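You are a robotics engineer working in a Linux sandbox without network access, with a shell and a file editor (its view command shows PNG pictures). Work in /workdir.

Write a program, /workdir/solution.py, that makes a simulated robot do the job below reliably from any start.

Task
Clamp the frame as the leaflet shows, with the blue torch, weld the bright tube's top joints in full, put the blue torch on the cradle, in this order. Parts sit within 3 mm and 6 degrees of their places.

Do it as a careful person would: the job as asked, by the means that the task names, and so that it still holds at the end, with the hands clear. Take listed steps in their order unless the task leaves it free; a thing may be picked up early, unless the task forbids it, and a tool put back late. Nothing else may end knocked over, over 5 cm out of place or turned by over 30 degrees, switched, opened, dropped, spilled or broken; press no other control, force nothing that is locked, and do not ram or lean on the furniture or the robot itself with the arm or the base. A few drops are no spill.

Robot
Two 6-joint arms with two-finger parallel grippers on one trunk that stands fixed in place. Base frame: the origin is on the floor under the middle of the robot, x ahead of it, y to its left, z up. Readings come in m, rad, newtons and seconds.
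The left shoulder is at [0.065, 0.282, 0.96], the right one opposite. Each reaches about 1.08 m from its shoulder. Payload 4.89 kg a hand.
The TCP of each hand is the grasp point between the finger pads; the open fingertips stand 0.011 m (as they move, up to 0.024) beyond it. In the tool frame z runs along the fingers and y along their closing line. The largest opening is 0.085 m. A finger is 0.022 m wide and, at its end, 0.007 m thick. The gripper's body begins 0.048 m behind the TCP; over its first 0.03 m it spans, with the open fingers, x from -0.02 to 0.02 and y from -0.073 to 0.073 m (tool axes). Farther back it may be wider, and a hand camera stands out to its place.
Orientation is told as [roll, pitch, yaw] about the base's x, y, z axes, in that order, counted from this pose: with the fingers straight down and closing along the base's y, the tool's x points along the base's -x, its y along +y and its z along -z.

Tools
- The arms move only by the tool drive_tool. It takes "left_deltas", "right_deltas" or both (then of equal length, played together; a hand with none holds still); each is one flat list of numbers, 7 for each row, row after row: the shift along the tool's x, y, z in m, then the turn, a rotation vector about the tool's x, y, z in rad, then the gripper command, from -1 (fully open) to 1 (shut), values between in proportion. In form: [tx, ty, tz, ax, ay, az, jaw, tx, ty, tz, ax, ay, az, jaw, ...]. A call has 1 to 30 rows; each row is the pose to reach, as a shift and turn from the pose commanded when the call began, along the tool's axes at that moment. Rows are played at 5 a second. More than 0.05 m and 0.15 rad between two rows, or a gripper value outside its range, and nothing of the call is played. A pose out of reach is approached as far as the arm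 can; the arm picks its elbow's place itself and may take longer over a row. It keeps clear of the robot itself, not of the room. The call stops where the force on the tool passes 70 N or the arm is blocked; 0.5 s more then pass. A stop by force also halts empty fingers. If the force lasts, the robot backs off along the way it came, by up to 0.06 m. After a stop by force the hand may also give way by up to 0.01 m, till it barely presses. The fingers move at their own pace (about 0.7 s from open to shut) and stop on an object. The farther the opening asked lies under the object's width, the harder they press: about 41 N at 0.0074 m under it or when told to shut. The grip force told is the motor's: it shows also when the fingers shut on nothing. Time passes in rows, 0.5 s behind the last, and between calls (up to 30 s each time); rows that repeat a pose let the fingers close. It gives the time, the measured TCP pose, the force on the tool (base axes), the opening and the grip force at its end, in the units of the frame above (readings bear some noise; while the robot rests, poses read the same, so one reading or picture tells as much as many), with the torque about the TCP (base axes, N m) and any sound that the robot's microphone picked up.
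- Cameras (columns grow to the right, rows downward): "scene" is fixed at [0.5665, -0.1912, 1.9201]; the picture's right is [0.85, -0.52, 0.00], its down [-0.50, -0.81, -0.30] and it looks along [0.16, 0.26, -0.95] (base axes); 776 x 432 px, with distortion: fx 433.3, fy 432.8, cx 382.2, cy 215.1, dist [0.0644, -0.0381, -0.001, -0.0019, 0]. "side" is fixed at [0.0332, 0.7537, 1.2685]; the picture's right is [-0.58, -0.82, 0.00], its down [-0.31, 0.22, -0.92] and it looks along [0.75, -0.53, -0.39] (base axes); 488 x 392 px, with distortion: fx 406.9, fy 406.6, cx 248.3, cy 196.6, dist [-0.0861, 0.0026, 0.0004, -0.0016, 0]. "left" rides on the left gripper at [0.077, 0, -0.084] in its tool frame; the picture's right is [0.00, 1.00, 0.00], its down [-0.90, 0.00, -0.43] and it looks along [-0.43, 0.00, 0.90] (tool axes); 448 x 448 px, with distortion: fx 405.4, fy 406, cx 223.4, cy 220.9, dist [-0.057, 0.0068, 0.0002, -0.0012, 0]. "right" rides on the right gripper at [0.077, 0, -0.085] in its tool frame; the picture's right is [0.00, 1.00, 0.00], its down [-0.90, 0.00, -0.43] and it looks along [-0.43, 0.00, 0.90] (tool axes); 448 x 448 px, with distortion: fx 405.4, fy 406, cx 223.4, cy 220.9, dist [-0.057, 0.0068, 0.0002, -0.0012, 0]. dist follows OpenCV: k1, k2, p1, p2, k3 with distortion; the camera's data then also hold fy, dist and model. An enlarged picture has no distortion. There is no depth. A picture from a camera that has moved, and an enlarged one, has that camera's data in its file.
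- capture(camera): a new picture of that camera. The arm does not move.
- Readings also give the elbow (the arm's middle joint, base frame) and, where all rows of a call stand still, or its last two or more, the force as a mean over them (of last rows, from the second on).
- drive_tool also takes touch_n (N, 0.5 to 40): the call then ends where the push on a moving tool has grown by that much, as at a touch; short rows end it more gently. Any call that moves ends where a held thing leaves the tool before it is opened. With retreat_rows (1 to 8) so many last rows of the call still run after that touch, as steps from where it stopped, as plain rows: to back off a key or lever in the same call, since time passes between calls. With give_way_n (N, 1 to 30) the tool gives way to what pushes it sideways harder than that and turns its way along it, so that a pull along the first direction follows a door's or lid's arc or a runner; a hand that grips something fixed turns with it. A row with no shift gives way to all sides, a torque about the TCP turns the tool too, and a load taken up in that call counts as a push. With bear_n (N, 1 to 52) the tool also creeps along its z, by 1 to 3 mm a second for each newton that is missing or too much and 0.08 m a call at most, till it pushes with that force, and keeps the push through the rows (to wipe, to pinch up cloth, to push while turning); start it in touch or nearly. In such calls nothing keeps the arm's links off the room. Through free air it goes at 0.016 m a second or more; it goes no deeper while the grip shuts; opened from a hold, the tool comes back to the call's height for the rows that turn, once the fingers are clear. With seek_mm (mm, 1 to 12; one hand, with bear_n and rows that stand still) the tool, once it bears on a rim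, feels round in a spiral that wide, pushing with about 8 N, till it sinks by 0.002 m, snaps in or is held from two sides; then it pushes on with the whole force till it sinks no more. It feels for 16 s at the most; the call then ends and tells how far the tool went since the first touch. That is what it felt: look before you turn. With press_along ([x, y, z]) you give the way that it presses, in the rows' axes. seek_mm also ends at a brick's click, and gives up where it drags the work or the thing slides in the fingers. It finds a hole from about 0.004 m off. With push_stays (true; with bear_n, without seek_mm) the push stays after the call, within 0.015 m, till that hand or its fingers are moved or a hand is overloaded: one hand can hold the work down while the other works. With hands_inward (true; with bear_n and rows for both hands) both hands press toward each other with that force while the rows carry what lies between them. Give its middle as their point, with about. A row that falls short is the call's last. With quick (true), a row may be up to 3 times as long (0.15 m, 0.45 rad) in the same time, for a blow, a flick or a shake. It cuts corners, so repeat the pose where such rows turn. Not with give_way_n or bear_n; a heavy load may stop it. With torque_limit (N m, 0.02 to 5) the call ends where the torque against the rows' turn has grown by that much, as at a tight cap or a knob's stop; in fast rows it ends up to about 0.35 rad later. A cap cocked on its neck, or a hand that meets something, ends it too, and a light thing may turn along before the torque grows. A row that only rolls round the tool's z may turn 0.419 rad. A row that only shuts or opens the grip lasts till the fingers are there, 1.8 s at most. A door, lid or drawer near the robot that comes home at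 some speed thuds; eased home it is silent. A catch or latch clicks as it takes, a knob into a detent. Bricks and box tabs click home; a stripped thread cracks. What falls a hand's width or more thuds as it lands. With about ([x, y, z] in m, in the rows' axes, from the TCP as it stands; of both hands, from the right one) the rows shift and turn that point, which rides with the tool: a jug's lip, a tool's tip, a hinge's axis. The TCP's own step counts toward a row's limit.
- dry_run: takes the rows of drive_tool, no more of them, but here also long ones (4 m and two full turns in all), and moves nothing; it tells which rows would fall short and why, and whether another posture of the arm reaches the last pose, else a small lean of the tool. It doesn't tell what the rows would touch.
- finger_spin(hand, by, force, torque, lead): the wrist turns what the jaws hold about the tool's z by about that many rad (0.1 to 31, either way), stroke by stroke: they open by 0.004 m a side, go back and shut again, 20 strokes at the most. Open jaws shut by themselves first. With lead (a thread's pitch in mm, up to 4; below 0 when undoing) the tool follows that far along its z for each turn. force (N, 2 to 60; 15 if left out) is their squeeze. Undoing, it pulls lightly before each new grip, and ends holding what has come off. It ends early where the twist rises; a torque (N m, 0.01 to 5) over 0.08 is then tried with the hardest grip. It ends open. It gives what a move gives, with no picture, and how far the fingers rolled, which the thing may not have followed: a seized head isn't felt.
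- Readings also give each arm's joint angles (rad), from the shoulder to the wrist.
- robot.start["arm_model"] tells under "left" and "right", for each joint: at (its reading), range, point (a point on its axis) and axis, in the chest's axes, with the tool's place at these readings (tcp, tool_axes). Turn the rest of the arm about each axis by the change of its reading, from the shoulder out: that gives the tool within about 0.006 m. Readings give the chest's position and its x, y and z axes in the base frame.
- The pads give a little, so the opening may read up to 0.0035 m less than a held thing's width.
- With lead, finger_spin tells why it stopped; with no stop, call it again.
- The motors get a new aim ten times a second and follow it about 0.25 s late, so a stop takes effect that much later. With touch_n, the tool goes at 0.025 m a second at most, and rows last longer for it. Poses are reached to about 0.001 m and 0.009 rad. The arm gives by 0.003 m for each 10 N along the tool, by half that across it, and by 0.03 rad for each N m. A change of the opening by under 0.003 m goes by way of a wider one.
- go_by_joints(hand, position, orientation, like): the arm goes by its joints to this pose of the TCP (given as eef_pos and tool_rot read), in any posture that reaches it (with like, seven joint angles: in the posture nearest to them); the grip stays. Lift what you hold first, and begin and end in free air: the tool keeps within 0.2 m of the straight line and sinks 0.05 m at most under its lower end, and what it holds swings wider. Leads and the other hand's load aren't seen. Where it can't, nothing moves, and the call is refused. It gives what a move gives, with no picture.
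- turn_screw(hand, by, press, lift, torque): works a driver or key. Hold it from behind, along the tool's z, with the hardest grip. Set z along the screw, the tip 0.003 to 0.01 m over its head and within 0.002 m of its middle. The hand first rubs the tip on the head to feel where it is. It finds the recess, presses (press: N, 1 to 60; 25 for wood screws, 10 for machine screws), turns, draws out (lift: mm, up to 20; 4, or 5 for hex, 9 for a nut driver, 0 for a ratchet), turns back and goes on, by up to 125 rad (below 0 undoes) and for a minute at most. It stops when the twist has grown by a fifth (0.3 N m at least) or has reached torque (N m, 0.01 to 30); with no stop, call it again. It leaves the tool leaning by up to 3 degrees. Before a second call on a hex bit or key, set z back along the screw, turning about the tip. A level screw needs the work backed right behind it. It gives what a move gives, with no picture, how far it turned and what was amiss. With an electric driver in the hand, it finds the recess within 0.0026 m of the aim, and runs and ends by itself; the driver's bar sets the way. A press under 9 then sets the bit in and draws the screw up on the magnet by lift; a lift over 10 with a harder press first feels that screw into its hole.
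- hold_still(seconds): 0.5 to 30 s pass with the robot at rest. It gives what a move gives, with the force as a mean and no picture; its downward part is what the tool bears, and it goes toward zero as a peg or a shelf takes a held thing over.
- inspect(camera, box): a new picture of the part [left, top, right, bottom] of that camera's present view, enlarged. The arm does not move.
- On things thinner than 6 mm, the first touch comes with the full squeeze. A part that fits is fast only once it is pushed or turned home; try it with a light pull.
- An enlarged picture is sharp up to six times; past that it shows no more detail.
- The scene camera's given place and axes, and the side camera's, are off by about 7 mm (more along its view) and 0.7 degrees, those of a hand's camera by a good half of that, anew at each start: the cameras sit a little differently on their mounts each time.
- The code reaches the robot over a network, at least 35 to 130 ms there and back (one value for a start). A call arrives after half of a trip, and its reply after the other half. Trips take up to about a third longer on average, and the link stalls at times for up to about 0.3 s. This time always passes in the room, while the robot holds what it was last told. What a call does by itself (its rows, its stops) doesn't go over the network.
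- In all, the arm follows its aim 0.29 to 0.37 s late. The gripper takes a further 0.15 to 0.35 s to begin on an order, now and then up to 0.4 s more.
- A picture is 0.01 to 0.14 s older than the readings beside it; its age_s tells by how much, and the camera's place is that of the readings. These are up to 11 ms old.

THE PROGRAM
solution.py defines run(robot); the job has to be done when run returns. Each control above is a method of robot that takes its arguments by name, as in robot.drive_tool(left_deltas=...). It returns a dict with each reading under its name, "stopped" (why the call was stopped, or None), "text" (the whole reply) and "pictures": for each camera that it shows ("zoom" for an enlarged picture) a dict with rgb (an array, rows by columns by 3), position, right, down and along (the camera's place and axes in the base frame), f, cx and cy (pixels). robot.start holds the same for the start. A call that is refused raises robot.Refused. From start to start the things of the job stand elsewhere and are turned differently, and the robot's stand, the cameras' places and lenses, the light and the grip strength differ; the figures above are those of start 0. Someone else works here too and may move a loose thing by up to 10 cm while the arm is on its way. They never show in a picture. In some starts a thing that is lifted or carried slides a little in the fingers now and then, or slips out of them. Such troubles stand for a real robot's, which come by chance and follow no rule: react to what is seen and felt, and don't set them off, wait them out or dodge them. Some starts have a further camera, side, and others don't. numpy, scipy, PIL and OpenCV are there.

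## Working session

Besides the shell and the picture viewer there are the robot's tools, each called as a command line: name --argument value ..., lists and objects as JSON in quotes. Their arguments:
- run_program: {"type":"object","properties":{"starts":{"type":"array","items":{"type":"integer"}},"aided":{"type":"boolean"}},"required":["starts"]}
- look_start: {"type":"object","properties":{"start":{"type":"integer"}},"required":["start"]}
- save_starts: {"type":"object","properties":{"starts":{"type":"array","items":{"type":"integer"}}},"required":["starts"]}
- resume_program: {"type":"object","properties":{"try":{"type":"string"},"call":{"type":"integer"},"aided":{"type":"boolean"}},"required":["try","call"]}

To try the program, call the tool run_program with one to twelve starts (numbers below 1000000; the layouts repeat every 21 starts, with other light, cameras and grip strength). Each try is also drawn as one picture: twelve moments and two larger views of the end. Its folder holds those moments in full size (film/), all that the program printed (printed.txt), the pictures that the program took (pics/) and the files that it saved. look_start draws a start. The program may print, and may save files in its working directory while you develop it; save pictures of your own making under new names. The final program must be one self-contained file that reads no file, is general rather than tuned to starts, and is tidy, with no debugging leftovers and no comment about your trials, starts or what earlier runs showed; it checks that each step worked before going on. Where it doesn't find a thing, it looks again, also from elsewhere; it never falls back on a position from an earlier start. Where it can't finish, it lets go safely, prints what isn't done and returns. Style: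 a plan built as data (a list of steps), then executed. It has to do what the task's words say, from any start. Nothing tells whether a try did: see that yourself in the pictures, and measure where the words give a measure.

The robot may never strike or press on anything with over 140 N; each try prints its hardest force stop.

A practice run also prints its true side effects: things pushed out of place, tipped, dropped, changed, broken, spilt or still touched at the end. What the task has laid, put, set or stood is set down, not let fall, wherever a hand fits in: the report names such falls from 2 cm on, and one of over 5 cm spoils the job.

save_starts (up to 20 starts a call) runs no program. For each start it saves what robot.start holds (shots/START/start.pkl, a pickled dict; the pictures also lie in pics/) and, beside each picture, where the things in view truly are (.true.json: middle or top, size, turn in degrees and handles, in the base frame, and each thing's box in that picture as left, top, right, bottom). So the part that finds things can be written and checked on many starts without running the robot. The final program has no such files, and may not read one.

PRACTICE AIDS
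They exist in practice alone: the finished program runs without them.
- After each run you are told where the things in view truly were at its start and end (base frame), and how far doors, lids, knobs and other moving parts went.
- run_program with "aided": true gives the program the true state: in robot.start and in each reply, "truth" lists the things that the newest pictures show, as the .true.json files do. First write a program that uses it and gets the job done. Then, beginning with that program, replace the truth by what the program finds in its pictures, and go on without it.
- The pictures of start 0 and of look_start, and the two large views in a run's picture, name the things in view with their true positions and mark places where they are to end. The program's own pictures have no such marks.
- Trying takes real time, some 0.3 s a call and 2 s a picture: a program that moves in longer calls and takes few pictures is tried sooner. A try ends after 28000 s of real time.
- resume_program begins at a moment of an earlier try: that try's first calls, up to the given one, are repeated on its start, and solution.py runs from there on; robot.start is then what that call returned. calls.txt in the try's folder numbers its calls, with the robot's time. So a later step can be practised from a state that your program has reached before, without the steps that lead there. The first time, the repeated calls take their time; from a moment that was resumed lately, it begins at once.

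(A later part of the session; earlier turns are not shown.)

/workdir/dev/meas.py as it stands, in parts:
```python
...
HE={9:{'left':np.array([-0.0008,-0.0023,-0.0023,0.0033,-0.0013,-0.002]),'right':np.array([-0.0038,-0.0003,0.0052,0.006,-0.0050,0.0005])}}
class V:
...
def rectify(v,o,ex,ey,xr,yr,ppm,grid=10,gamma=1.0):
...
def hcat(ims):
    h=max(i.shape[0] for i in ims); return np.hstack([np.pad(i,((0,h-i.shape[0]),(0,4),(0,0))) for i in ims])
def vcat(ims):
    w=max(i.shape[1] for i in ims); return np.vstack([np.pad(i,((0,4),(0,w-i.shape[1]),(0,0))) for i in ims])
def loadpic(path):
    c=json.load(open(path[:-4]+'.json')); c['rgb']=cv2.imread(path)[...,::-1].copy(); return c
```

```bash
cd /workdir; D=$(ls -d runs/* | tail -1); echo $D; cut -c1-300 $D/printed.txt; tail -1 $D/calls.txt
```

```text
runs/008_start9
n1 grip t 8.0 left [0.6758, 0.232, 0.7788] [-0.23, 0.0, -89.78] F [0.2, 0.8, 0.7] T [0.03, -0.03, -0.03] op 0.0359 43.0 stop None []
lift t 10.6 left [0.676, 0.232, 0.9598] [-0.29, 0.0, -89.78] F [-0.6, -0.3, -2.5] T [0.01, 0.01, 0.01] op 0.0359 42.8 stop None []
above t 15.0 left [0.9172, 0.1764, 0.9609] [-0.23, -0.29, -1.78] F [0.2, -0.2, -0.1] T [0.0, 0.04, 0.02] op 0.0 33.9 stop stopped in row 1 (left hand): the held thing left the tool; the commanded pose is now the measured one ['stopped in row 1 (left hand): the held thing left the tool; the commanded
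touch want [0.923  0.175  0.7989] t 27.5 left [0.923, 0.1749, 0.796] [-0.11, -0.29, -1.78] F [-0.2, 0.4, 3.3] T [-0.01, 0.02, 0.01] op 0.0 33.4 stop None []
open t 29.4 left [0.9229, 0.1752, 0.7954] [-0.23, -0.29, -1.78] F [-0.1, 0.5, 0.6] T [-0.01, 0.01, 0.0] op 0.0462 0.2 stop None []
n2 grip t 44.5 right [0.6593, -0.2324, 0.7781] [-0.17, -8.02, 161.86] F [0.2, 1.0, 0.0] T [-0.01, -0.03, -0.02] op 0.036 42.8 stop None []
lift t 47.2 right [0.658, -0.2333, 0.9611] [-0.11, -8.08, 161.86] F [-0.4, 0.0, -1.6] T [-0.02, 0.01, 0.02] op 0.036 42.7 stop None []
above t 54.0 right [0.9046, 0.0115, 0.8802] [-0.11, -8.82, 18.51] F [-0.7, -0.5, -1.2] T [0.02, -0.02, 0.0] op 0.036 42.3 stop None ['right hand out of reach, approached as far as the arm can: row 5 (row 5: joint 3 at its end (1 is at the shoulder); short by 0.01 m and 0.0 rad)']
touch want [0.9198 0.0265 0.7987] t 58.1 right [0.9101, 0.0179, 0.8345] [-0.11, -8.82, 18.62] F [-0.1, 0.1, -1.4] T [0.0, 0.04, -0.01] op 0.036 43.1 stop None ['right hand out of reach, approached as far as the arm can: row 17 (row 17: joint 3 at its end (1 is at the shoulder); short by 0.004 m and 
open t 59.5 right [0.9106, 0.0184, 0.8344] [-0.11, -9.0, 18.51] F [-0.3, 0.0, 0.5] T [0.0, 0.0, 0.0] op 0.0457 0.0 stop None []
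n3 grip t 70.1 right [0.8489, -0.1883, 0.785] [1.6, -11.52, 145.99] F [-1.1, -3.0, 11.8] T [-0.56, -1.13, -0.26] op 0.0054 40.6 stop None []
lift t 72.8 right [0.8462, -0.1875, 0.9594] [2.12, -13.92, 146.39] F [-0.1, -0.1, -1.1] T [-0.01, -0.02, 0.02] op 0.0054 40.6 stop None []
above t 80.0 right [0.7574, 0.0253, 0.8195] [-0.11, -15.18, 0.4] F [-0.3, -0.1, 3.4] T [0.0, 0.03, 0.01] op 0.0054 40.7 stop None []
touch want [0.7571 0.025  0.7981] t 81.3 right [0.7574, 0.0249, 0.819] [-0.11, -15.18, 0.4] F [-0.1, -0.9, 1.7] T [0.0, 0.0, 0.0] op 0.0054 40.9 stop stopped in row 3 (right hand): the force on the tool changed by as much as was asked; the commanded pose now lies on the row's line, as far along as t
open t 83.0 right [0.7574, 0.0249, 0.8191] [-0.11, -15.13, 0.4] F [0.6, -0.4, 0.1] T [0.02, 0.0, 0.03] op 0.0458 0.2 stop None []
n4 grip t 96.4 left [0.676, 0.1307, 0.7773] [0.11, -15.07, 90.07] F [-3.3, -0.1, 0.9] T [0.07, -0.42, -0.07] op 0.0409 43.1 stop None []
lift t 97.3 left [0.6764, 0.1311, 0.7784] [0.11, -15.01, 90.07] F [0.2, 0.2, -0.4] T [0.01, -0.03, 0.0] op 0.0361 42.6 stop stopped in row 2 (left hand): the force on the tool passed its limit at 70 N (the readings are from after the stop); the commanded pose is now the measured one ['stops so far: 
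above t 102.9 left [0.756, 0.1748, 0.82] [-0.11, -15.3, 0.11] F [0.7, 1.1, 3.5] T [-0.06, -0.12, 0.02] op 0.0366 42.9 stop None ['stops so far: 1, the hardest at 70 N']
touch want [0.7561 0.175  0.7981] t 104.4 left [0.7564, 0.175, 0.817] [-0.11, -15.58, 0.23] F [0.1, 0.1, -1.3] T [0.01, 0.02, -0.01] op 0.0366 43.1 stop stopped in row 4 (left hand): the force on the tool changed by as much as was asked; the commanded pose now lies on the row's line, as far along as
open t 105.8 left [0.7563, 0.1748, 0.8185] [-0.06, -14.9, 0.11] F [0.2, 0.2, -0.5] T [0.01, 0.01, -0.01] op 0.0455 0.0 stop None ['stops so far: 1, the hardest at 70 N']
47 108.0 s drive_tool
```

View /workdir/runs/008_start9/film.png

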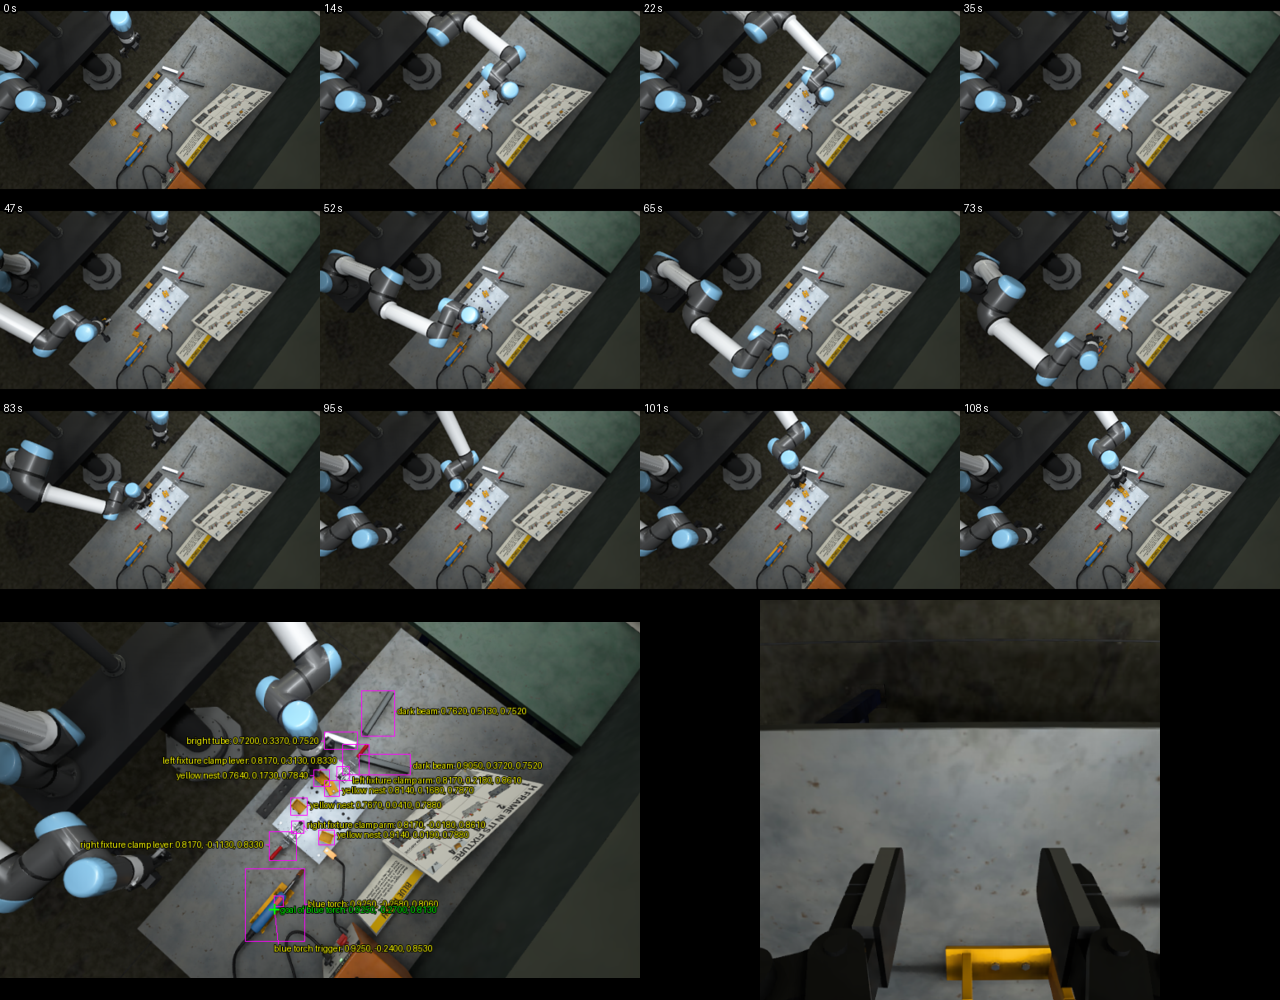

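```bash
cd /workdir; D=runs/008_start9; ls $D/film; cat $D/calls.txt | tr '\n' ';'; python3 - <<'E'
import pickle
for cam,tag,c,l,tr in pickle.load(open('runs/008_start9/log.pkl','rb')):
    print(tag,[(t['centre'],t['yaw'],t['tilt']) for t in tr if 'nest' in t['name']])
E
```

```text
00_0s.png
01_14s.png
02_22s.png
03_35s.png
04_47s.png
05_52s.png
06_65s.png
07_73s.png
08_83s.png
09_95s.png
10_101s.png
11_108s.png
1 3.5 s drive_tool;2 4.9 s drive_tool;3 6.4 s drive_tool;4 8.0 s drive_tool;5 10.6 s drive_tool;6 14.2 s drive_tool;7 15.0 s drive_tool;8 15.0 s inspect;9 21.7 s drive_tool;10 27.5 s drive_tool;11 29.4 s drive_tool;12 31.8 s drive_tool;13 34.6 s drive_tool;14 40.0 s drive_tool;15 41.5 s drive_tool;16 42.9 s drive_tool;17 44.5 s drive_tool;18 47.2 s drive_tool;19 52.2 s drive_tool;20 54.0 s drive_tool;21 54.0 s inspect;22 58.1 s drive_tool;23 59.5 s drive_tool;24 60.6 s drive_tool;25 65.2 s drive_tool;26 66.7 s drive_tool;27 68.1 s drive_tool;28 70.1 s drive_tool;29 72.8 s drive_tool;30 77.8 s drive_tool;31 80.0 s drive_tool;32 80.1 s inspect;33 81.3 s drive_tool;34 83.0 s drive_tool;35 85.2 s drive_tool;36 88.3 s drive_tool;37 91.9 s drive_tool;38 93.3 s drive_tool;39 94.8 s drive_tool;40 96.4 s drive_tool;41 97.3 s drive_tool;42 100.7 s drive_tool;43 102.9 s drive_tool;44 103.0 s inspect;45 104.4 s drive_tool;46 105.8 s drive_tool;47 108.0 s drive_tool;n1 [([0.814, 0.168, 0.787], 68.0, 180), ([0.676, 0.142, 0.757], 0.0, 0), ([0.656, -0.232, 0.756], -108.0, 0), ([0.835, -0.19, 0.756], 104.0, 0)]
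n2 [([0.814, 0.168, 0.787], 68.0, 180), ([0.676, 0.142, 0.757], 0.0, 0), ([0.908, 0.012, 0.858], 109.0, 1), ([0.835, -0.19, 0.756], 104.0, 0)]
n3 [([0.814, 0.168, 0.787], 68.0, 180), ([0.676, 0.142, 0.757], 0.0, 0), ([0.914, 0.019, 0.788], 109.0, 0), ([0.767, 0.041, 0.788], -90.0, 2)]
n4 [([0.814, 0.168, 0.788], 68.0, 180), ([0.766, 0.175, 0.798], -89.0, 5), ([0.914, 0.019, 0.788], 109.0, 0), ([0.767, 0.041, 0.788], -90.0, 0)]
```

```bash
cd /workdir; cat > dev/a6.py <<'E'
from meas import *
import json
ims=[]
for s,c in [(3,(0.845,0.0)),(4,(0.845,-0.05)),(6,(0.845,0.1)),(2,(0.895,-0.05))]:
    p=loadpic(f'shots/{s}/pics/000_scene.png'); K=np.array([[p['f'],0,p['cx']],[0,p['fy'],p['cy']],[0,0,1]])
    p['rgb']=cv2.undistort(p['rgb'],K,np.array(p['dist']))
    ims.append(rectify(V(p),[*c,0.74],[0,-1,0],[-1,0,0],(-850,850),(-520,300),0.52,grid=100,gamma=0.7))
cv2.imwrite('m1.png',vcat([hcat(ims[:2]),hcat(ims[2:])]))
log=pickle.load(open('runs/004_start9/log.pkl','rb')) if 0 else None
v=V(loadpic('runs/004_start9/pics/021_zoom.png'),HE[9]['left'])
a=rectify(v,[0.845,0.1+0.0335,0.772],[1,0,0],[0,0,-1],(-10,60),(-40,10),8,grid=5)
b=rectify(v,[0.845,0.1,0.792],[0,1,0],[1,0,0],(-55,55),(-5,55),8,grid=5)
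cv2.imwrite('m2.png',b)
E
python3 dev/a6.py
```

```text
(no output)
```

View /workdir/m1.png

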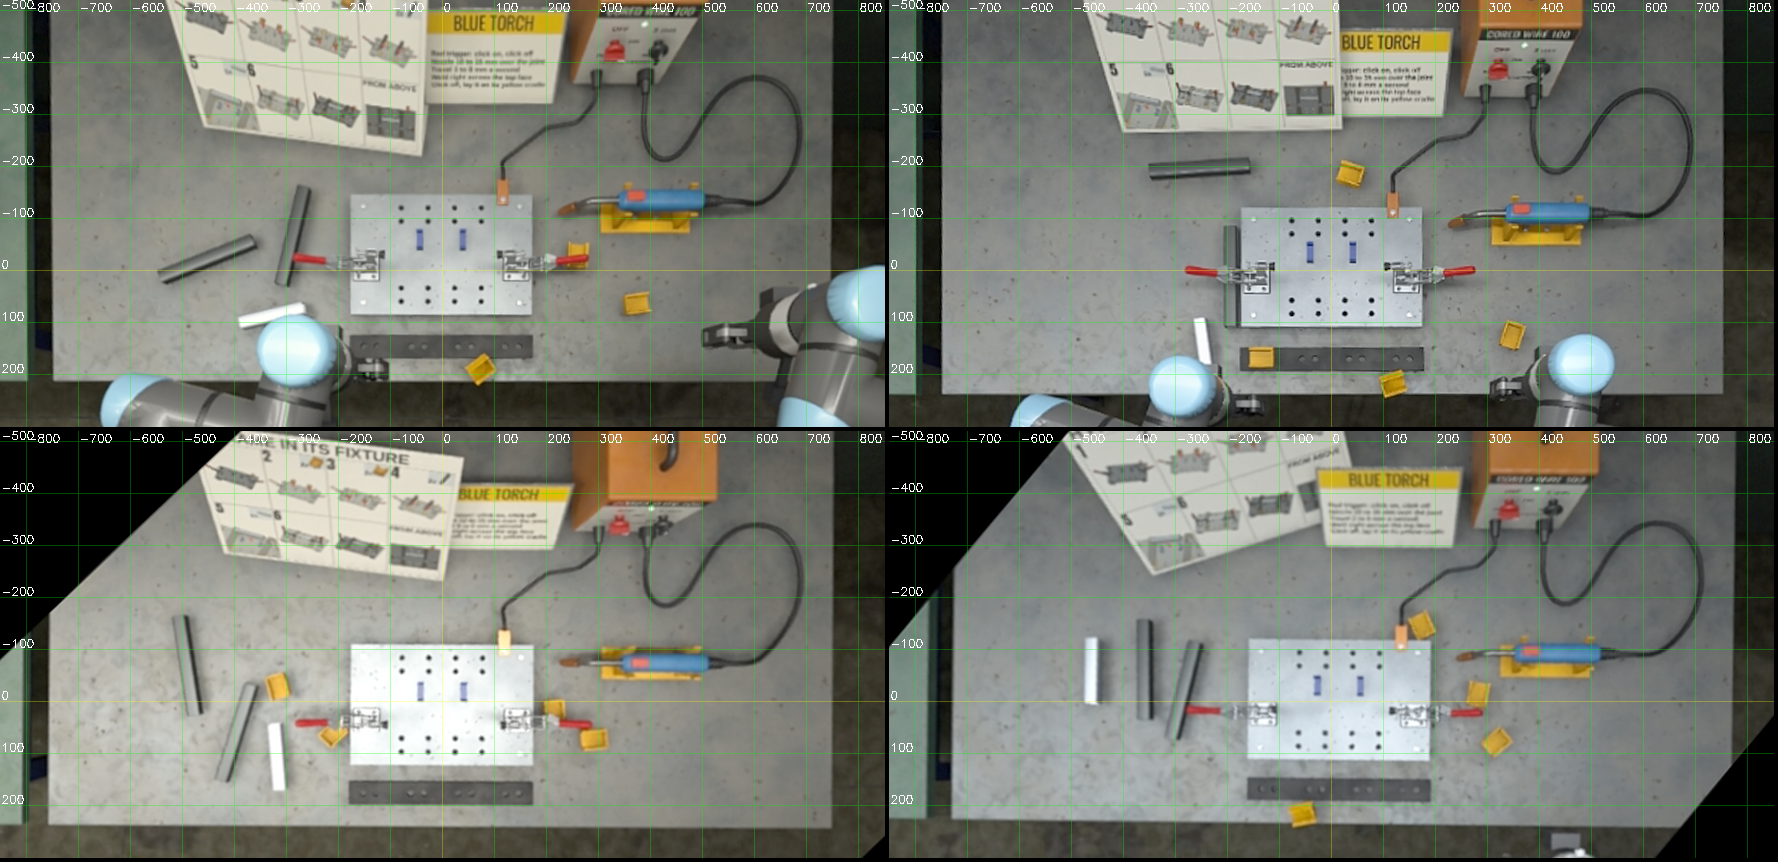

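View /workdir/m2.png

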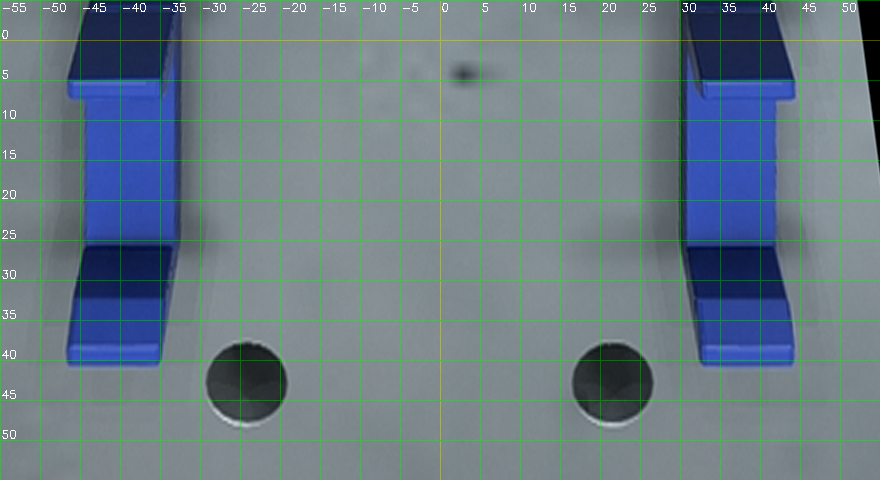

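```bash
cd /workdir; ls; ls dev runs shots; cat dev/lib0.py; cat dev/meas.py
```

```text
dev
m1.png
m2.png
pics
runs
shots
solution.py
start0
tools_montage.py
dev:
a1.py
a2.py
a3.py
a4.py
a5.py
a6.py
e1.py
e2.py
e3.py
e4.py
e5.py
e6.py
lib0.py
meas.py
obs9.pkl

runs:
001_start0
003_start3
004_start9
005_start9
006_start9
007_start9
008_start9

shots:
0
1
2
3
4
5
6
7
8
9
import numpy as np, cv2, pickle
from scipy.spatial.transform import Rotation as Rot
R0=np.diag([-1.,1.,-1.])
def rpy2R(r): return Rot.from_euler('xyz',r).as_matrix()@R0
def R2rpy(R): return Rot.from_matrix(R@R0).as_euler('xyz')
def RR(roll=0,pitch=0,yaw=0): return rpy2R(np.radians([roll,pitch,yaw]))
def rot(ax,deg): return Rot.from_euler(ax,deg,degrees=True).as_matrix()
def jawfor(w): return float(np.clip(1-2*w/0.085,-1,1))
class Bot:
    def __init__(s,robot):
        s.r=robot; s.last=robot.start; s.log=[]
        s.jaw={h:(1. if robot.start[h+'_grip_force']>5 else jawfor(robot.start[h+'_opening'])) for h in('left','right')}
        s.aim={h:s.pose(h) for h in s.jaw}
    def pose(s,h): return np.array(s.last[h+'_eef_pos']),rpy2R(s.last[h+'_tool_rot'])
    def upd(s,r):
        if 'left_eef_pos' in r: s.last=r
        return r
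    def show(s,h,tag=''):
        l=s.last; print(tag,'t',l['t'],h,l[h+'_eef_pos'],np.round(np.degrees(l[h+'_tool_rot']),2).tolist(),'F',l[h+'_ft_force'],'T',l[h+'_wrist_torque'],'op',l[h+'_opening'],l[h+'_grip_force'],'stop',l['stopped'],[x for x in l['text'].split('\n') if not x.startswith(('left_','right_','t:','chest')) and 'joints allow' not in x])
    def path(s,h,poses,jaw=None,**kw):
        if jaw is not None: s.jaw[h]=jaw
        for i in range(0,len(poses),30):
            p0,Ra=s.aim[h]; part=poses[i:i+30]
            rows=[[*(Ra.T@(p-p0)),*Rot.from_matrix(Ra.T@R).as_rotvec(),s.jaw[h]] for p,R in part]
            r=s.upd(s.r.drive_tool(**{h+'_deltas':[float(x) for row in rows for x in row]},**kw))
            s.aim[h]=part[-1]
            if r['stopped'] or 'out of reach' in r['text'] or 'bear_n' in kw or 'give_way_n' in kw:
                s.aim[h]=s.pose(h)
            if r['stopped']: break
        return r
    def move(s,h,p=None,R=None,jaw=None,step=0.04,astep=0.12,extra=0,**kw):
        p0,Ra=s.aim[h]
        p=p0 if p is None else np.array(p,float); R=Ra if R is None else R
        a=Rot.from_matrix(Ra.T@R).as_rotvec()
        n=int(max(1,np.ceil(np.linalg.norm(p-p0)/step),np.ceil(np.linalg.norm(a)/astep)))
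        poses=[(p0+(p-p0)*k/n,Ra@Rot.from_rotvec(a*k/n).as_matrix()) for k in range(1,n+1)]
        return s.path(h,poses+[poses[-1]]*extra,jaw,**kw)
    def rel(s,h,d,**kw): return s.move(h,s.aim[h][0]+np.array(d),**kw)
    def grip(s,h,jaw):
        s.jaw[h]=jaw
        return s.upd(s.r.drive_tool(**{h+'_deltas':[0,0,0,0,0,0,float(jaw)]*2}))
    def look(s,h,target,dist,R):
        cam=np.array([0.077,0,-0.084]); ax=np.array([-0.43,0,0.9026])
        return s.move(h,np.array(target)-R@(cam+dist*ax),R)
    def campose(s,cam):
        if cam in('left','right'):
            p,R=s.pose(cam); C=R@np.array([[0,-0.9026,-0.4305],[1,0,0],[0,-0.4305,0.9026]])
            c=s.r.start['pictures'].get(cam) or dict(f=405.4,cx=223.4,cy=220.9,rgb=np.zeros((448,448)))
            return dict(c,position=p+R@[0.077,0,-0.084],right=C[:,0],down=C[:,1],along=C[:,2])
        if cam not in s.r.start['pictures']: s.r.start['pictures'][cam]=s.r.capture(camera=cam)['pictures'][cam]
        return s.r.start['pictures'][cam]
    def zoom(s,cam,target,size,tag=''):
        c=s.campose(cam)
        d=np.array(target)-c['position']; z=d@c['along']
        u=c['cx']+c['f']*(d@c['right'])/z; v=c['cy']+c['f']*(d@c['down'])/z; w=c['f']*size/z/2
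        H,W=c['rgb'].shape[:2]
        r=s.r.inspect(camera=cam,box=[int(max(0,u-w)),int(max(0,v-w)),int(min(W,u+w)),int(min(H,v+w))])
        s.log.append((cam,tag,r['pictures']['zoom'],{k:v for k,v in s.last.items() if k!='pictures'},r.get('truth')))
        return r
    def full(s,cam,tag=''):
        H,W=s.campose(cam)['rgb'].shape[:2]
        r=s.r.inspect(camera=cam,box=[0,0,W,H])
        s.log.append((cam,tag,r['pictures']['zoom'],{k:v for k,v in s.last.items() if k!='pictures'},r.get('truth')))
        return r
    def save(s): pickle.dump(s.log,open('log.pkl','wb'))
import pickle,numpy as np,sys,json
sys.path.insert(0,'dev')
from lib0 import *
np.set_printoptions(precision=4,suppress=True,linewidth=200)
HE={9:{'left':np.array([-0.0008,-0.0023,-0.0023,0.0033,-0.0013,-0.002]),'right':np.array([-0.0038,-0.0003,0.0052,0.006,-0.0050,0.0005])}}
class V:
    def __init__(s,c,he=None):
        s.rgb=c['rgb']; R=Rot.from_matrix(np.c_[c['right'],c['down'],c['along']]).as_matrix(); p=np.array(c['position'])
        if he is not None: p=p+R@he[:3]; R=R@Rot.from_rotvec(he[3:]).as_matrix()
        s.R,s.p,s.f,s.c=R,p,c['f'],np.array([c['cx'],c['cy']])-0.5
    def proj(s,P):
        q=(np.asarray(P)-s.p)@s.R; return s.f*q[...,:2]/q[...,2:]+s.c
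    def ray(s,uv):
        return s.R@np.r_[(np.array(uv)-s.c)/s.f,1]
def rectify(v,o,ex,ey,xr,yr,ppm,grid=10,gamma=1.0):
    "xr,yr in mm; image x = ex, image y (down) = ey"
    xs=np.arange(xr[0],xr[1],1/ppm); ys=np.arange(yr[0],yr[1],1/ppm)
    P=np.array(o)+xs[None,:,None]*1e-3*np.array(ex)+ys[:,None,None]*1e-3*np.array(ey)
    uv=v.proj(P).astype(np.float32)
    im=cv2.remap(v.rgb[...,::-1].copy(),uv[...,0],uv[...,1],cv2.INTER_CUBIC)
    im=(255*(im/255.)**gamma).astype(np.uint8)
    ov=im.copy()
    for x in range(int(np.ceil(xr[0]/grid))*grid,int(xr[1]),grid):
        u=int(round((x-xr[0])*ppm)); cv2.line(ov,(u,0),(u,im.shape[0]),(0,255,255) if x==0 else (0,255,0),1)
    for y in range(int(np.ceil(yr[0]/grid))*grid,int(yr[1]),grid):
        u=int(round((y-yr[0])*ppm)); cv2.line(ov,(0,u),(im.shape[1],u),(0,255,255) if y==0 else (0,255,0),1)
    im=cv2.addWeighted(im,0.7,ov,0.3,0)
    st=grid*max(1,int(np.ceil(34/(grid*ppm))))
    for x in range(int(np.ceil(xr[0]/st))*st,int(xr[1]),st): cv2.putText(im,str(x),(int((x-xr[0])*ppm)+1,11),0,0.38,(255,255,255),1)
    for y in range(int(np.ceil(yr[0]/st))*st,int(yr[1]),st): cv2.putText(im,str(y),(1,int((y-yr[0])*ppm)-2),0,0.38,(255,255,255),1)
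    return im
def hcat(ims):
    h=max(i.shape[0] for i in ims); return np.hstack([np.pad(i,((0,h-i.shape[0]),(0,4),(0,0))) for i in ims])
def vcat(ims):
    w=max(i.shape[1] for i in ims); return np.vstack([np.pad(i,((0,4),(0,w-i.shape[1]),(0,0))) for i in ims])
def loadpic(path):
    c=json.load(open(path[:-4]+'.json')); c['rgb']=cv2.imread(path)[...,::-1].copy(); return c
```

View /workdir/start0/pics/000_scene.png

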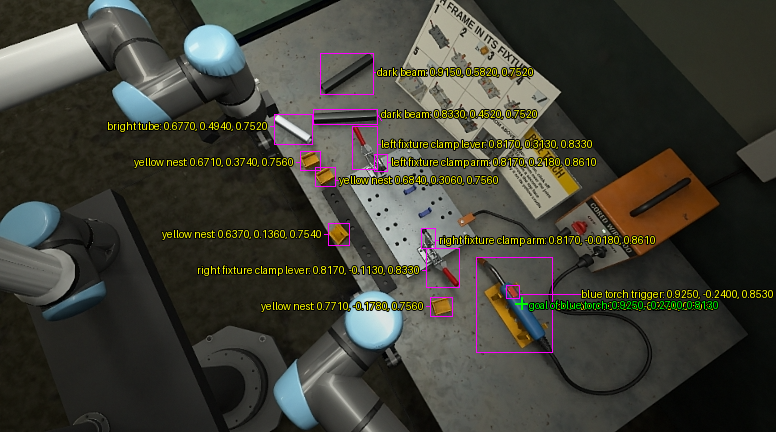

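```bash
cd /workdir; cat tools_montage.py; ls shots/1 shots/1/pics runs/004_start9/pics runs/007_start9/pics runs/006_start9/pics; cat shots/1/pics/*scene*.true.json | head -60; cat dev/e6.py; cat runs/008_start9/printed.txt | tail -50
```

```text
import sys, cv2, numpy as np
def montage(files,out,cols=2,scale=1.0):
    ims=[cv2.imread(f) for f in files]
    h=max(i.shape[0] for i in ims); w=max(i.shape[1] for i in ims)
    rows=(len(ims)+cols-1)//cols
    M=np.zeros((rows*h,cols*w,3),np.uint8)
    for k,i in enumerate(ims):
        r,c=divmod(k,cols); M[r*h:r*h+i.shape[0],c*w:c*w+i.shape[1]]=i
    if scale!=1: M=cv2.resize(M,None,fx=scale,fy=scale,interpolation=cv2.INTER_AREA if scale<1 else cv2.INTER_CUBIC)
    cv2.imwrite(out,M)
if __name__=='__main__':
    montage(sys.argv[4:],sys.argv[1],int(sys.argv[2]),float(sys.argv[3]))
runs/004_start9/pics:
000_left.json
000_left.png
000_right.json
000_right.png
000_scene.json
000_scene.png
000_side.json
000_side.png
002_left.json
002_left.png
004_left.json
004_left.png
005_zoom.json
005_zoom.png
007_left.json
007_left.png
008_zoom.json
008_zoom.png
011_left.json
011_left.png
012_zoom.json
012_zoom.png
014_left.json
014_left.png
016_left.json
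016_left.png
017_zoom.json
017_zoom.png
020_left.json
020_left.png
021_zoom.json
021_zoom.png
024_right.json
024_right.png
025_zoom.json
025_zoom.png
028_right.json
028_right.png
030_right.json
030_right.png
031_zoom.json
031_zoom.png
033_right.json
033_right.png
034_zoom.json
034_zoom.png
037_right.json
037_right.png
039_right.json
039_right.png
040_zoom.json
040_zoom.png

runs/006_start9/pics:
000_left.json
000_left.png
000_right.json
000_right.png
000_scene.json
000_scene.png
000_side.json
000_side.png
003_zoom.json
003_zoom.png
006_zoom.json
006_zoom.png
009_zoom.json
009_zoom.png
010_zoom.json
010_zoom.png
015_zoom.json
015_zoom.png
016_zoom.json
016_zoom.png
017_zoom.json
017_zoom.png
020_zoom.json
020_zoom.png
021_zoom.json
021_zoom.png
022_zoom.json
022_zoom.png
024_zoom.json
024_zoom.png
025_zoom.json
025_zoom.png
026_zoom.json
026_zoom.png
029_zoom.json
029_zoom.png
030_zoom.json
030_zoom.png
031_zoom.json
031_zoom.png
033_zoom.json
033_zoom.png
034_zoom.json
034_zoom.png
035_zoom.json
035_zoom.png

runs/007_start9/pics:
000_left.json
000_left.png
000_right.json
000_right.png
000_scene.json
000_scene.png
000_side.json
000_side.png
003_zoom.json
003_zoom.png
004_zoom.json
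004_zoom.png
005_zoom.json
005_zoom.png
008_zoom.json
008_zoom.png
011_zoom.json
011_zoom.png
012_zoom.json
012_zoom.png
013_zoom.json
013_zoom.png
015_zoom.json
015_zoom.png
019_zoom.json
019_zoom.png
024_zoom.json
024_zoom.png

shots/1:
pics
start.pkl

shots/1/pics:
000_left.json
000_left.png
000_left.true.json
000_right.json
000_right.png
000_right.true.json
000_scene.json
000_scene.png
000_scene.true.json
000_side.json
000_side.png
000_side.true.json
{"time_s": 0.0, "things": [{"name": "yellow nest", "centre": [0.695, 0.396, 0.756], "size": [0.036, 0.046, 0.031], "yaw": -89.0, "tilt": 0, "foot_top_z": [0.74, 0.771], "box": [325, 356, 350, 382]}, {"name": "yellow nest", "centre": [0.639, 0.084, 0.757], "size": [0.036, 0.046, 0.031], "yaw": 57.0, "tilt": 4, "foot_top_z": [0.739, 0.774], "box": [451, 291, 461, 308]}, {"name": "yellow nest", "centre": [0.712, -0.031, 0.756], "size": [0.036, 0.046, 0.031], "yaw": 0.0, "tilt": 7, "foot_top_z": [0.738, 0.773], "box": [453, 240, 476, 263]}, {"name": "yellow nest", "centre": [0.743, -0.314, 0.756], "size": [0.036, 0.046, 0.031], "yaw": -1.0, "tilt": 0, "foot_top_z": [0.74, 0.771], "box": [522, 168, 545, 189]}, {"name": "dark beam", "centre": [0.928, 0.328, 0.752], "size": [0.19, 0.025, 0.025], "yaw": 160.0, "tilt": 0, "foot_top_z": [0.74, 0.765], "box": [287, 241, 319, 315]}, {"name": "dark beam", "centre": [0.905, 0.523, 0.752], "size": [0.19, 0.025, 0.025], "yaw": 135.0, "tilt": 0, "foot_top_z": [0.74, 0.765], "box": [228, 295, 256, 378]}, {"name": "bright tube", "centre": [0.739, 0.291, 0.752], "size": [0.123, 0.025, 0.025], "yaw": 122.0, "tilt": 0, "foot_top_z": [0.74, 0.765], "box": [347, 299, 374, 353]}, {"name": "blue torch", "centre": [0.925, -0.309, 0.806], "size": [0.283, 0.034, 0.082], "yaw": -90.0, "tilt": 0, "foot_top_z":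 [0.765, 0.847], "box": [447, 90, 530, 164]}, {"name": "cradle", "top": [0.925, -0.32, 0.813], "size": [0.32, 0.06], "yaw": -90.0}, {"name": "left fixture clamp arm", "centre": [0.817, 0.168, 0.861], "moves": "turns", "axis": [-1.0, 0.0, 0.0], "pivot": [0.817, 0.177, 0.825], "now": 80.0, "shut_open": [-2.0, 82.0], "box": [370, 249, 389, 270]}, {"name": "left fixture clamp lever", "centre": [0.817, 0.263, 0.833], "handles": [[0.817, 0.284, 0.844]], "moves": "turns", "axis": [-1.0, 0.0, 0.0], "pivot": [0.817, 0.199, 0.799], "now": 60.0, "shut_open": [0.0, 60.0], "box": [331, 267, 375, 300]}, {"name": "right fixture clamp lever", "centre": [0.817, -0.163, 0.833], "handles": [[0.817, -0.184, 0.844]], "moves": "turns", "axis": [1.0, 0.0, 0.0], "pivot": [0.817, -0.099, 0.799], "now": 60.0, "shut_open": [0.0, 60.0], "box": [459, 167, 494, 206]}, {"name": "right fixture clamp arm", "centre": [0.817, -0.068, 0.861], "moves": "turns", "axis": [1.0, 0.0, 0.0], "pivot": [0.817, -0.077, 0.825], "now": 80.0, "shut_open": [-2.0, 82.0], "box": [446, 189, 463, 206]}, {"name": "blue torch trigger", "centre": [0.925, -0.29, 0.853], "moves": "slides", "axis": [0.0, 0.0, -1.0], "now": -0.0, "shut_open": [0.0, 0.005], "box": [481, 116, 493, 126]}]}def Tm(p,R=np.eye(3)):
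    T=np.eye(4); T[:3,:3]=R; T[:3,3]=p; return T
def tipz(w): return 0.011+np.sqrt(0.057**2-(w/2-0.006)**2)-0.0438
def G(x,ztip,w,flip,tilt=0):
    R=RR(0,tilt,0)@rot('z',180 if flip else 0)
    return Tm(np.array([x,0,ztip])-R[:,2]*tipz(w),R)
def pickplace(b,h,To,Tg,g,w,open1,open2,hi=0.96,err=(0,0,0),tag=''):
    A=To@g; B=Tg@g; B[:3,3]+=err
    b.move(h,[*A[:2,3],hi],A[:3,:3],jaw=jawfor(open1))
    b.move(h,A[:3,3]+[0,0,0.03]); b.move(h,A[:3,3],step=0.01); b.grip(h,1); b.show(h,tag+' grip')
    b.move(h,[*A[:2,3],hi],step=0.02); b.show(h,'lift')
    b.move(h,[*B[:2,3],hi],B[:3,:3]); b.move(h,B[:3,3]+[0,0,0.02],step=0.02); b.show(h,'above')
    b.full(h,tag)
    b.move(h,B[:3,3]-[0,0,0.004],step=0.003,touch_n=8); b.show(h,'touch want %s'%B[:3,3].round(4))
    b.grip(h,jawfor(open2)); b.show(h,'open')
    b.move(h,[*B[:2,3],hi],step=0.02)
def run(robot):
    b=Bot(robot); L='left'; Rr='right'; C=np.array([0.845,0.1,0.772])
    def nest(x,y,z,yaw):
        R=rot('z',yaw-90); return Tm(np.array([x,y,z])+R@[-0.00295,0,-0.0045],R)
    pickplace(b,L,nest(0.676,0.232,0.7565,0),Tm(C+[0.075,0.075,0]),G(0.003,0.004,0.036,0),0.036,0.05,0.046,tag='n1')
    b.move(L,[0.6,0.35,1.0],RR())
    pickplace(b,Rr,nest(0.656,-0.232,0.7555,-108),Tm(C+[0.075,-0.075,0]),G(0.003,0.004,0.036,0,-8),0.036,0.05,0.046,tag='n2',err=(0,0.0015,0))
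    pickplace(b,Rr,nest(0.835,-0.19,0.7555,104),Tm(C+[-0.075,-0.075,0],rot('z',180)),G(0.008,0.004,0.036,1,15),0.036,0.05,0.046,tag='n3',err=(0.001,0,0))
    b.move(Rr,[0.6,-0.35,1.0],RR())
    pickplace(b,L,nest(0.676,0.142,0.7565,0),Tm(C+[-0.075,0.075,0],rot('z',180)),G(0.008,0.004,0.036,1,15),0.036,0.05,0.046,tag='n4')
    pickplace(b,L,Tm([0.905,0.372,0.74],rot('z',24)),Tm(C+[0,-0.075,0.006]),G(0.02,0.010,0.025,1),0.025,0.04,0.031,tag='b1') if 0 else None
    b.save()
n1 grip t 8.0 left [0.6758, 0.232, 0.7788] [-0.23, 0.0, -89.78] F [0.2, 0.8, 0.7] T [0.03, -0.03, -0.03] op 0.0359 43.0 stop None []
lift t 10.6 left [0.676, 0.232, 0.9598] [-0.29, 0.0, -89.78] F [-0.6, -0.3, -2.5] T [0.01, 0.01, 0.01] op 0.0359 42.8 stop None []
above t 15.0 left [0.9172, 0.1764, 0.9609] [-0.23, -0.29, -1.78] F [0.2, -0.2, -0.1] T [0.0, 0.04, 0.02] op 0.0 33.9 stop stopped in row 1 (left hand): the held thing left the tool; the commanded pose is now the measured one ['stopped in row 1 (left hand): the held thing left the tool; the commanded pose is now the measured one']
touch want [0.923  0.175  0.7989] t 27.5 left [0.923, 0.1749, 0.796] [-0.11, -0.29, -1.78] F [-0.2, 0.4, 3.3] T [-0.01, 0.02, 0.01] op 0.0 33.4 stop None []
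open t 29.4 left [0.9229, 0.1752, 0.7954] [-0.23, -0.29, -1.78] F [-0.1, 0.5, 0.6] T [-0.01, 0.01, 0.0] op 0.0462 0.2 stop None []
n2 grip t 44.5 right [0.6593, -0.2324, 0.7781] [-0.17, -8.02, 161.86] F [0.2, 1.0, 0.0] T [-0.01, -0.03, -0.02] op 0.036 42.8 stop None []
lift t 47.2 right [0.658, -0.2333, 0.9611] [-0.11, -8.08, 161.86] F [-0.4, 0.0, -1.6] T [-0.02, 0.01, 0.02] op 0.036 42.7 stop None []
above t 54.0 right [0.9046, 0.0115, 0.8802] [-0.11, -8.82, 18.51] F [-0.7, -0.5, -1.2] T [0.02, -0.02, 0.0] op 0.036 42.3 stop None ['right hand out of reach, approached as far as the arm can: row 5 (row 5: joint 3 at its end (1 is at the shoulder); short by 0.01 m and 0.0 rad)']
touch want [0.9198 0.0265 0.7987] t 58.1 right [0.9101, 0.0179, 0.8345] [-0.11, -8.82, 18.62] F [-0.1, 0.1, -1.4] T [0.0, 0.04, -0.01] op 0.036 43.1 stop None ['right hand out of reach, approached as far as the arm can: row 17 (row 17: joint 3 at its end (1 is at the shoulder); short by 0.004 m and 0.0 rad)']
open t 59.5 right [0.9106, 0.0184, 0.8344] [-0.11, -9.0, 18.51] F [-0.3, 0.0, 0.5] T [0.0, 0.0, 0.0] op 0.0457 0.0 stop None []
n3 grip t 70.1 right [0.8489, -0.1883, 0.785] [1.6, -11.52, 145.99] F [-1.1, -3.0, 11.8] T [-0.56, -1.13, -0.26] op 0.0054 40.6 stop None []
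lift t 72.8 right [0.8462, -0.1875, 0.9594] [2.12, -13.92, 146.39] F [-0.1, -0.1, -1.1] T [-0.01, -0.02, 0.02] op 0.0054 40.6 stop None []
above t 80.0 right [0.7574, 0.0253, 0.8195] [-0.11, -15.18, 0.4] F [-0.3, -0.1, 3.4] T [0.0, 0.03, 0.01] op 0.0054 40.7 stop None []
touch want [0.7571 0.025  0.7981] t 81.3 right [0.7574, 0.0249, 0.819] [-0.11, -15.18, 0.4] F [-0.1, -0.9, 1.7] T [0.0, 0.0, 0.0] op 0.0054 40.9 stop stopped in row 3 (right hand): the force on the tool changed by as much as was asked; the commanded pose now lies on the row's line, as far along as the tool got ["stopped in row 3 (right hand): the force on the tool changed by as much as was asked; the commanded pose now lies on the row's line, as far along as the tool got"]
open t 83.0 right [0.7574, 0.0249, 0.8191] [-0.11, -15.13, 0.4] F [0.6, -0.4, 0.1] T [0.02, 0.0, 0.03] op 0.0458 0.2 stop None []
n4 grip t 96.4 left [0.676, 0.1307, 0.7773] [0.11, -15.07, 90.07] F [-3.3, -0.1, 0.9] T [0.07, -0.42, -0.07] op 0.0409 43.1 stop None []
lift t 97.3 left [0.6764, 0.1311, 0.7784] [0.11, -15.01, 90.07] F [0.2, 0.2, -0.4] T [0.01, -0.03, 0.0] op 0.0361 42.6 stop stopped in row 2 (left hand): the force on the tool passed its limit at 70 N (the readings are from after the stop); the commanded pose is now the measured one ['stops so far: 1, the hardest at 70 N', 'stopped in row 2 (left hand): the force on the tool passed its limit at 70 N (the readings are from after the stop); the commanded pose is now the measured one']
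above t 102.9 left [0.756, 0.1748, 0.82] [-0.11, -15.3, 0.11] F [0.7, 1.1, 3.5] T [-0.06, -0.12, 0.02] op 0.0366 42.9 stop None ['stops so far: 1, the hardest at 70 N']
touch want [0.7561 0.175  0.7981] t 104.4 left [0.7564, 0.175, 0.817] [-0.11, -15.58, 0.23] F [0.1, 0.1, -1.3] T [0.01, 0.02, -0.01] op 0.0366 43.1 stop stopped in row 4 (left hand): the force on the tool changed by as much as was asked; the commanded pose now lies on the row's line, as far along as the tool got ['stops so far: 1, the hardest at 70 N', "stopped in row 4 (left hand): the force on the tool changed by as much as was asked; the commanded pose now lies on the row's line, as far along as the tool got"]
open t 105.8 left [0.7563, 0.1748, 0.8185] [-0.06, -14.9, 0.11] F [0.2, 0.2, -0.5] T [0.01, 0.01, -0.01] op 0.0455 0.0 stop None ['stops so far: 1, the hardest at 70 N']
```

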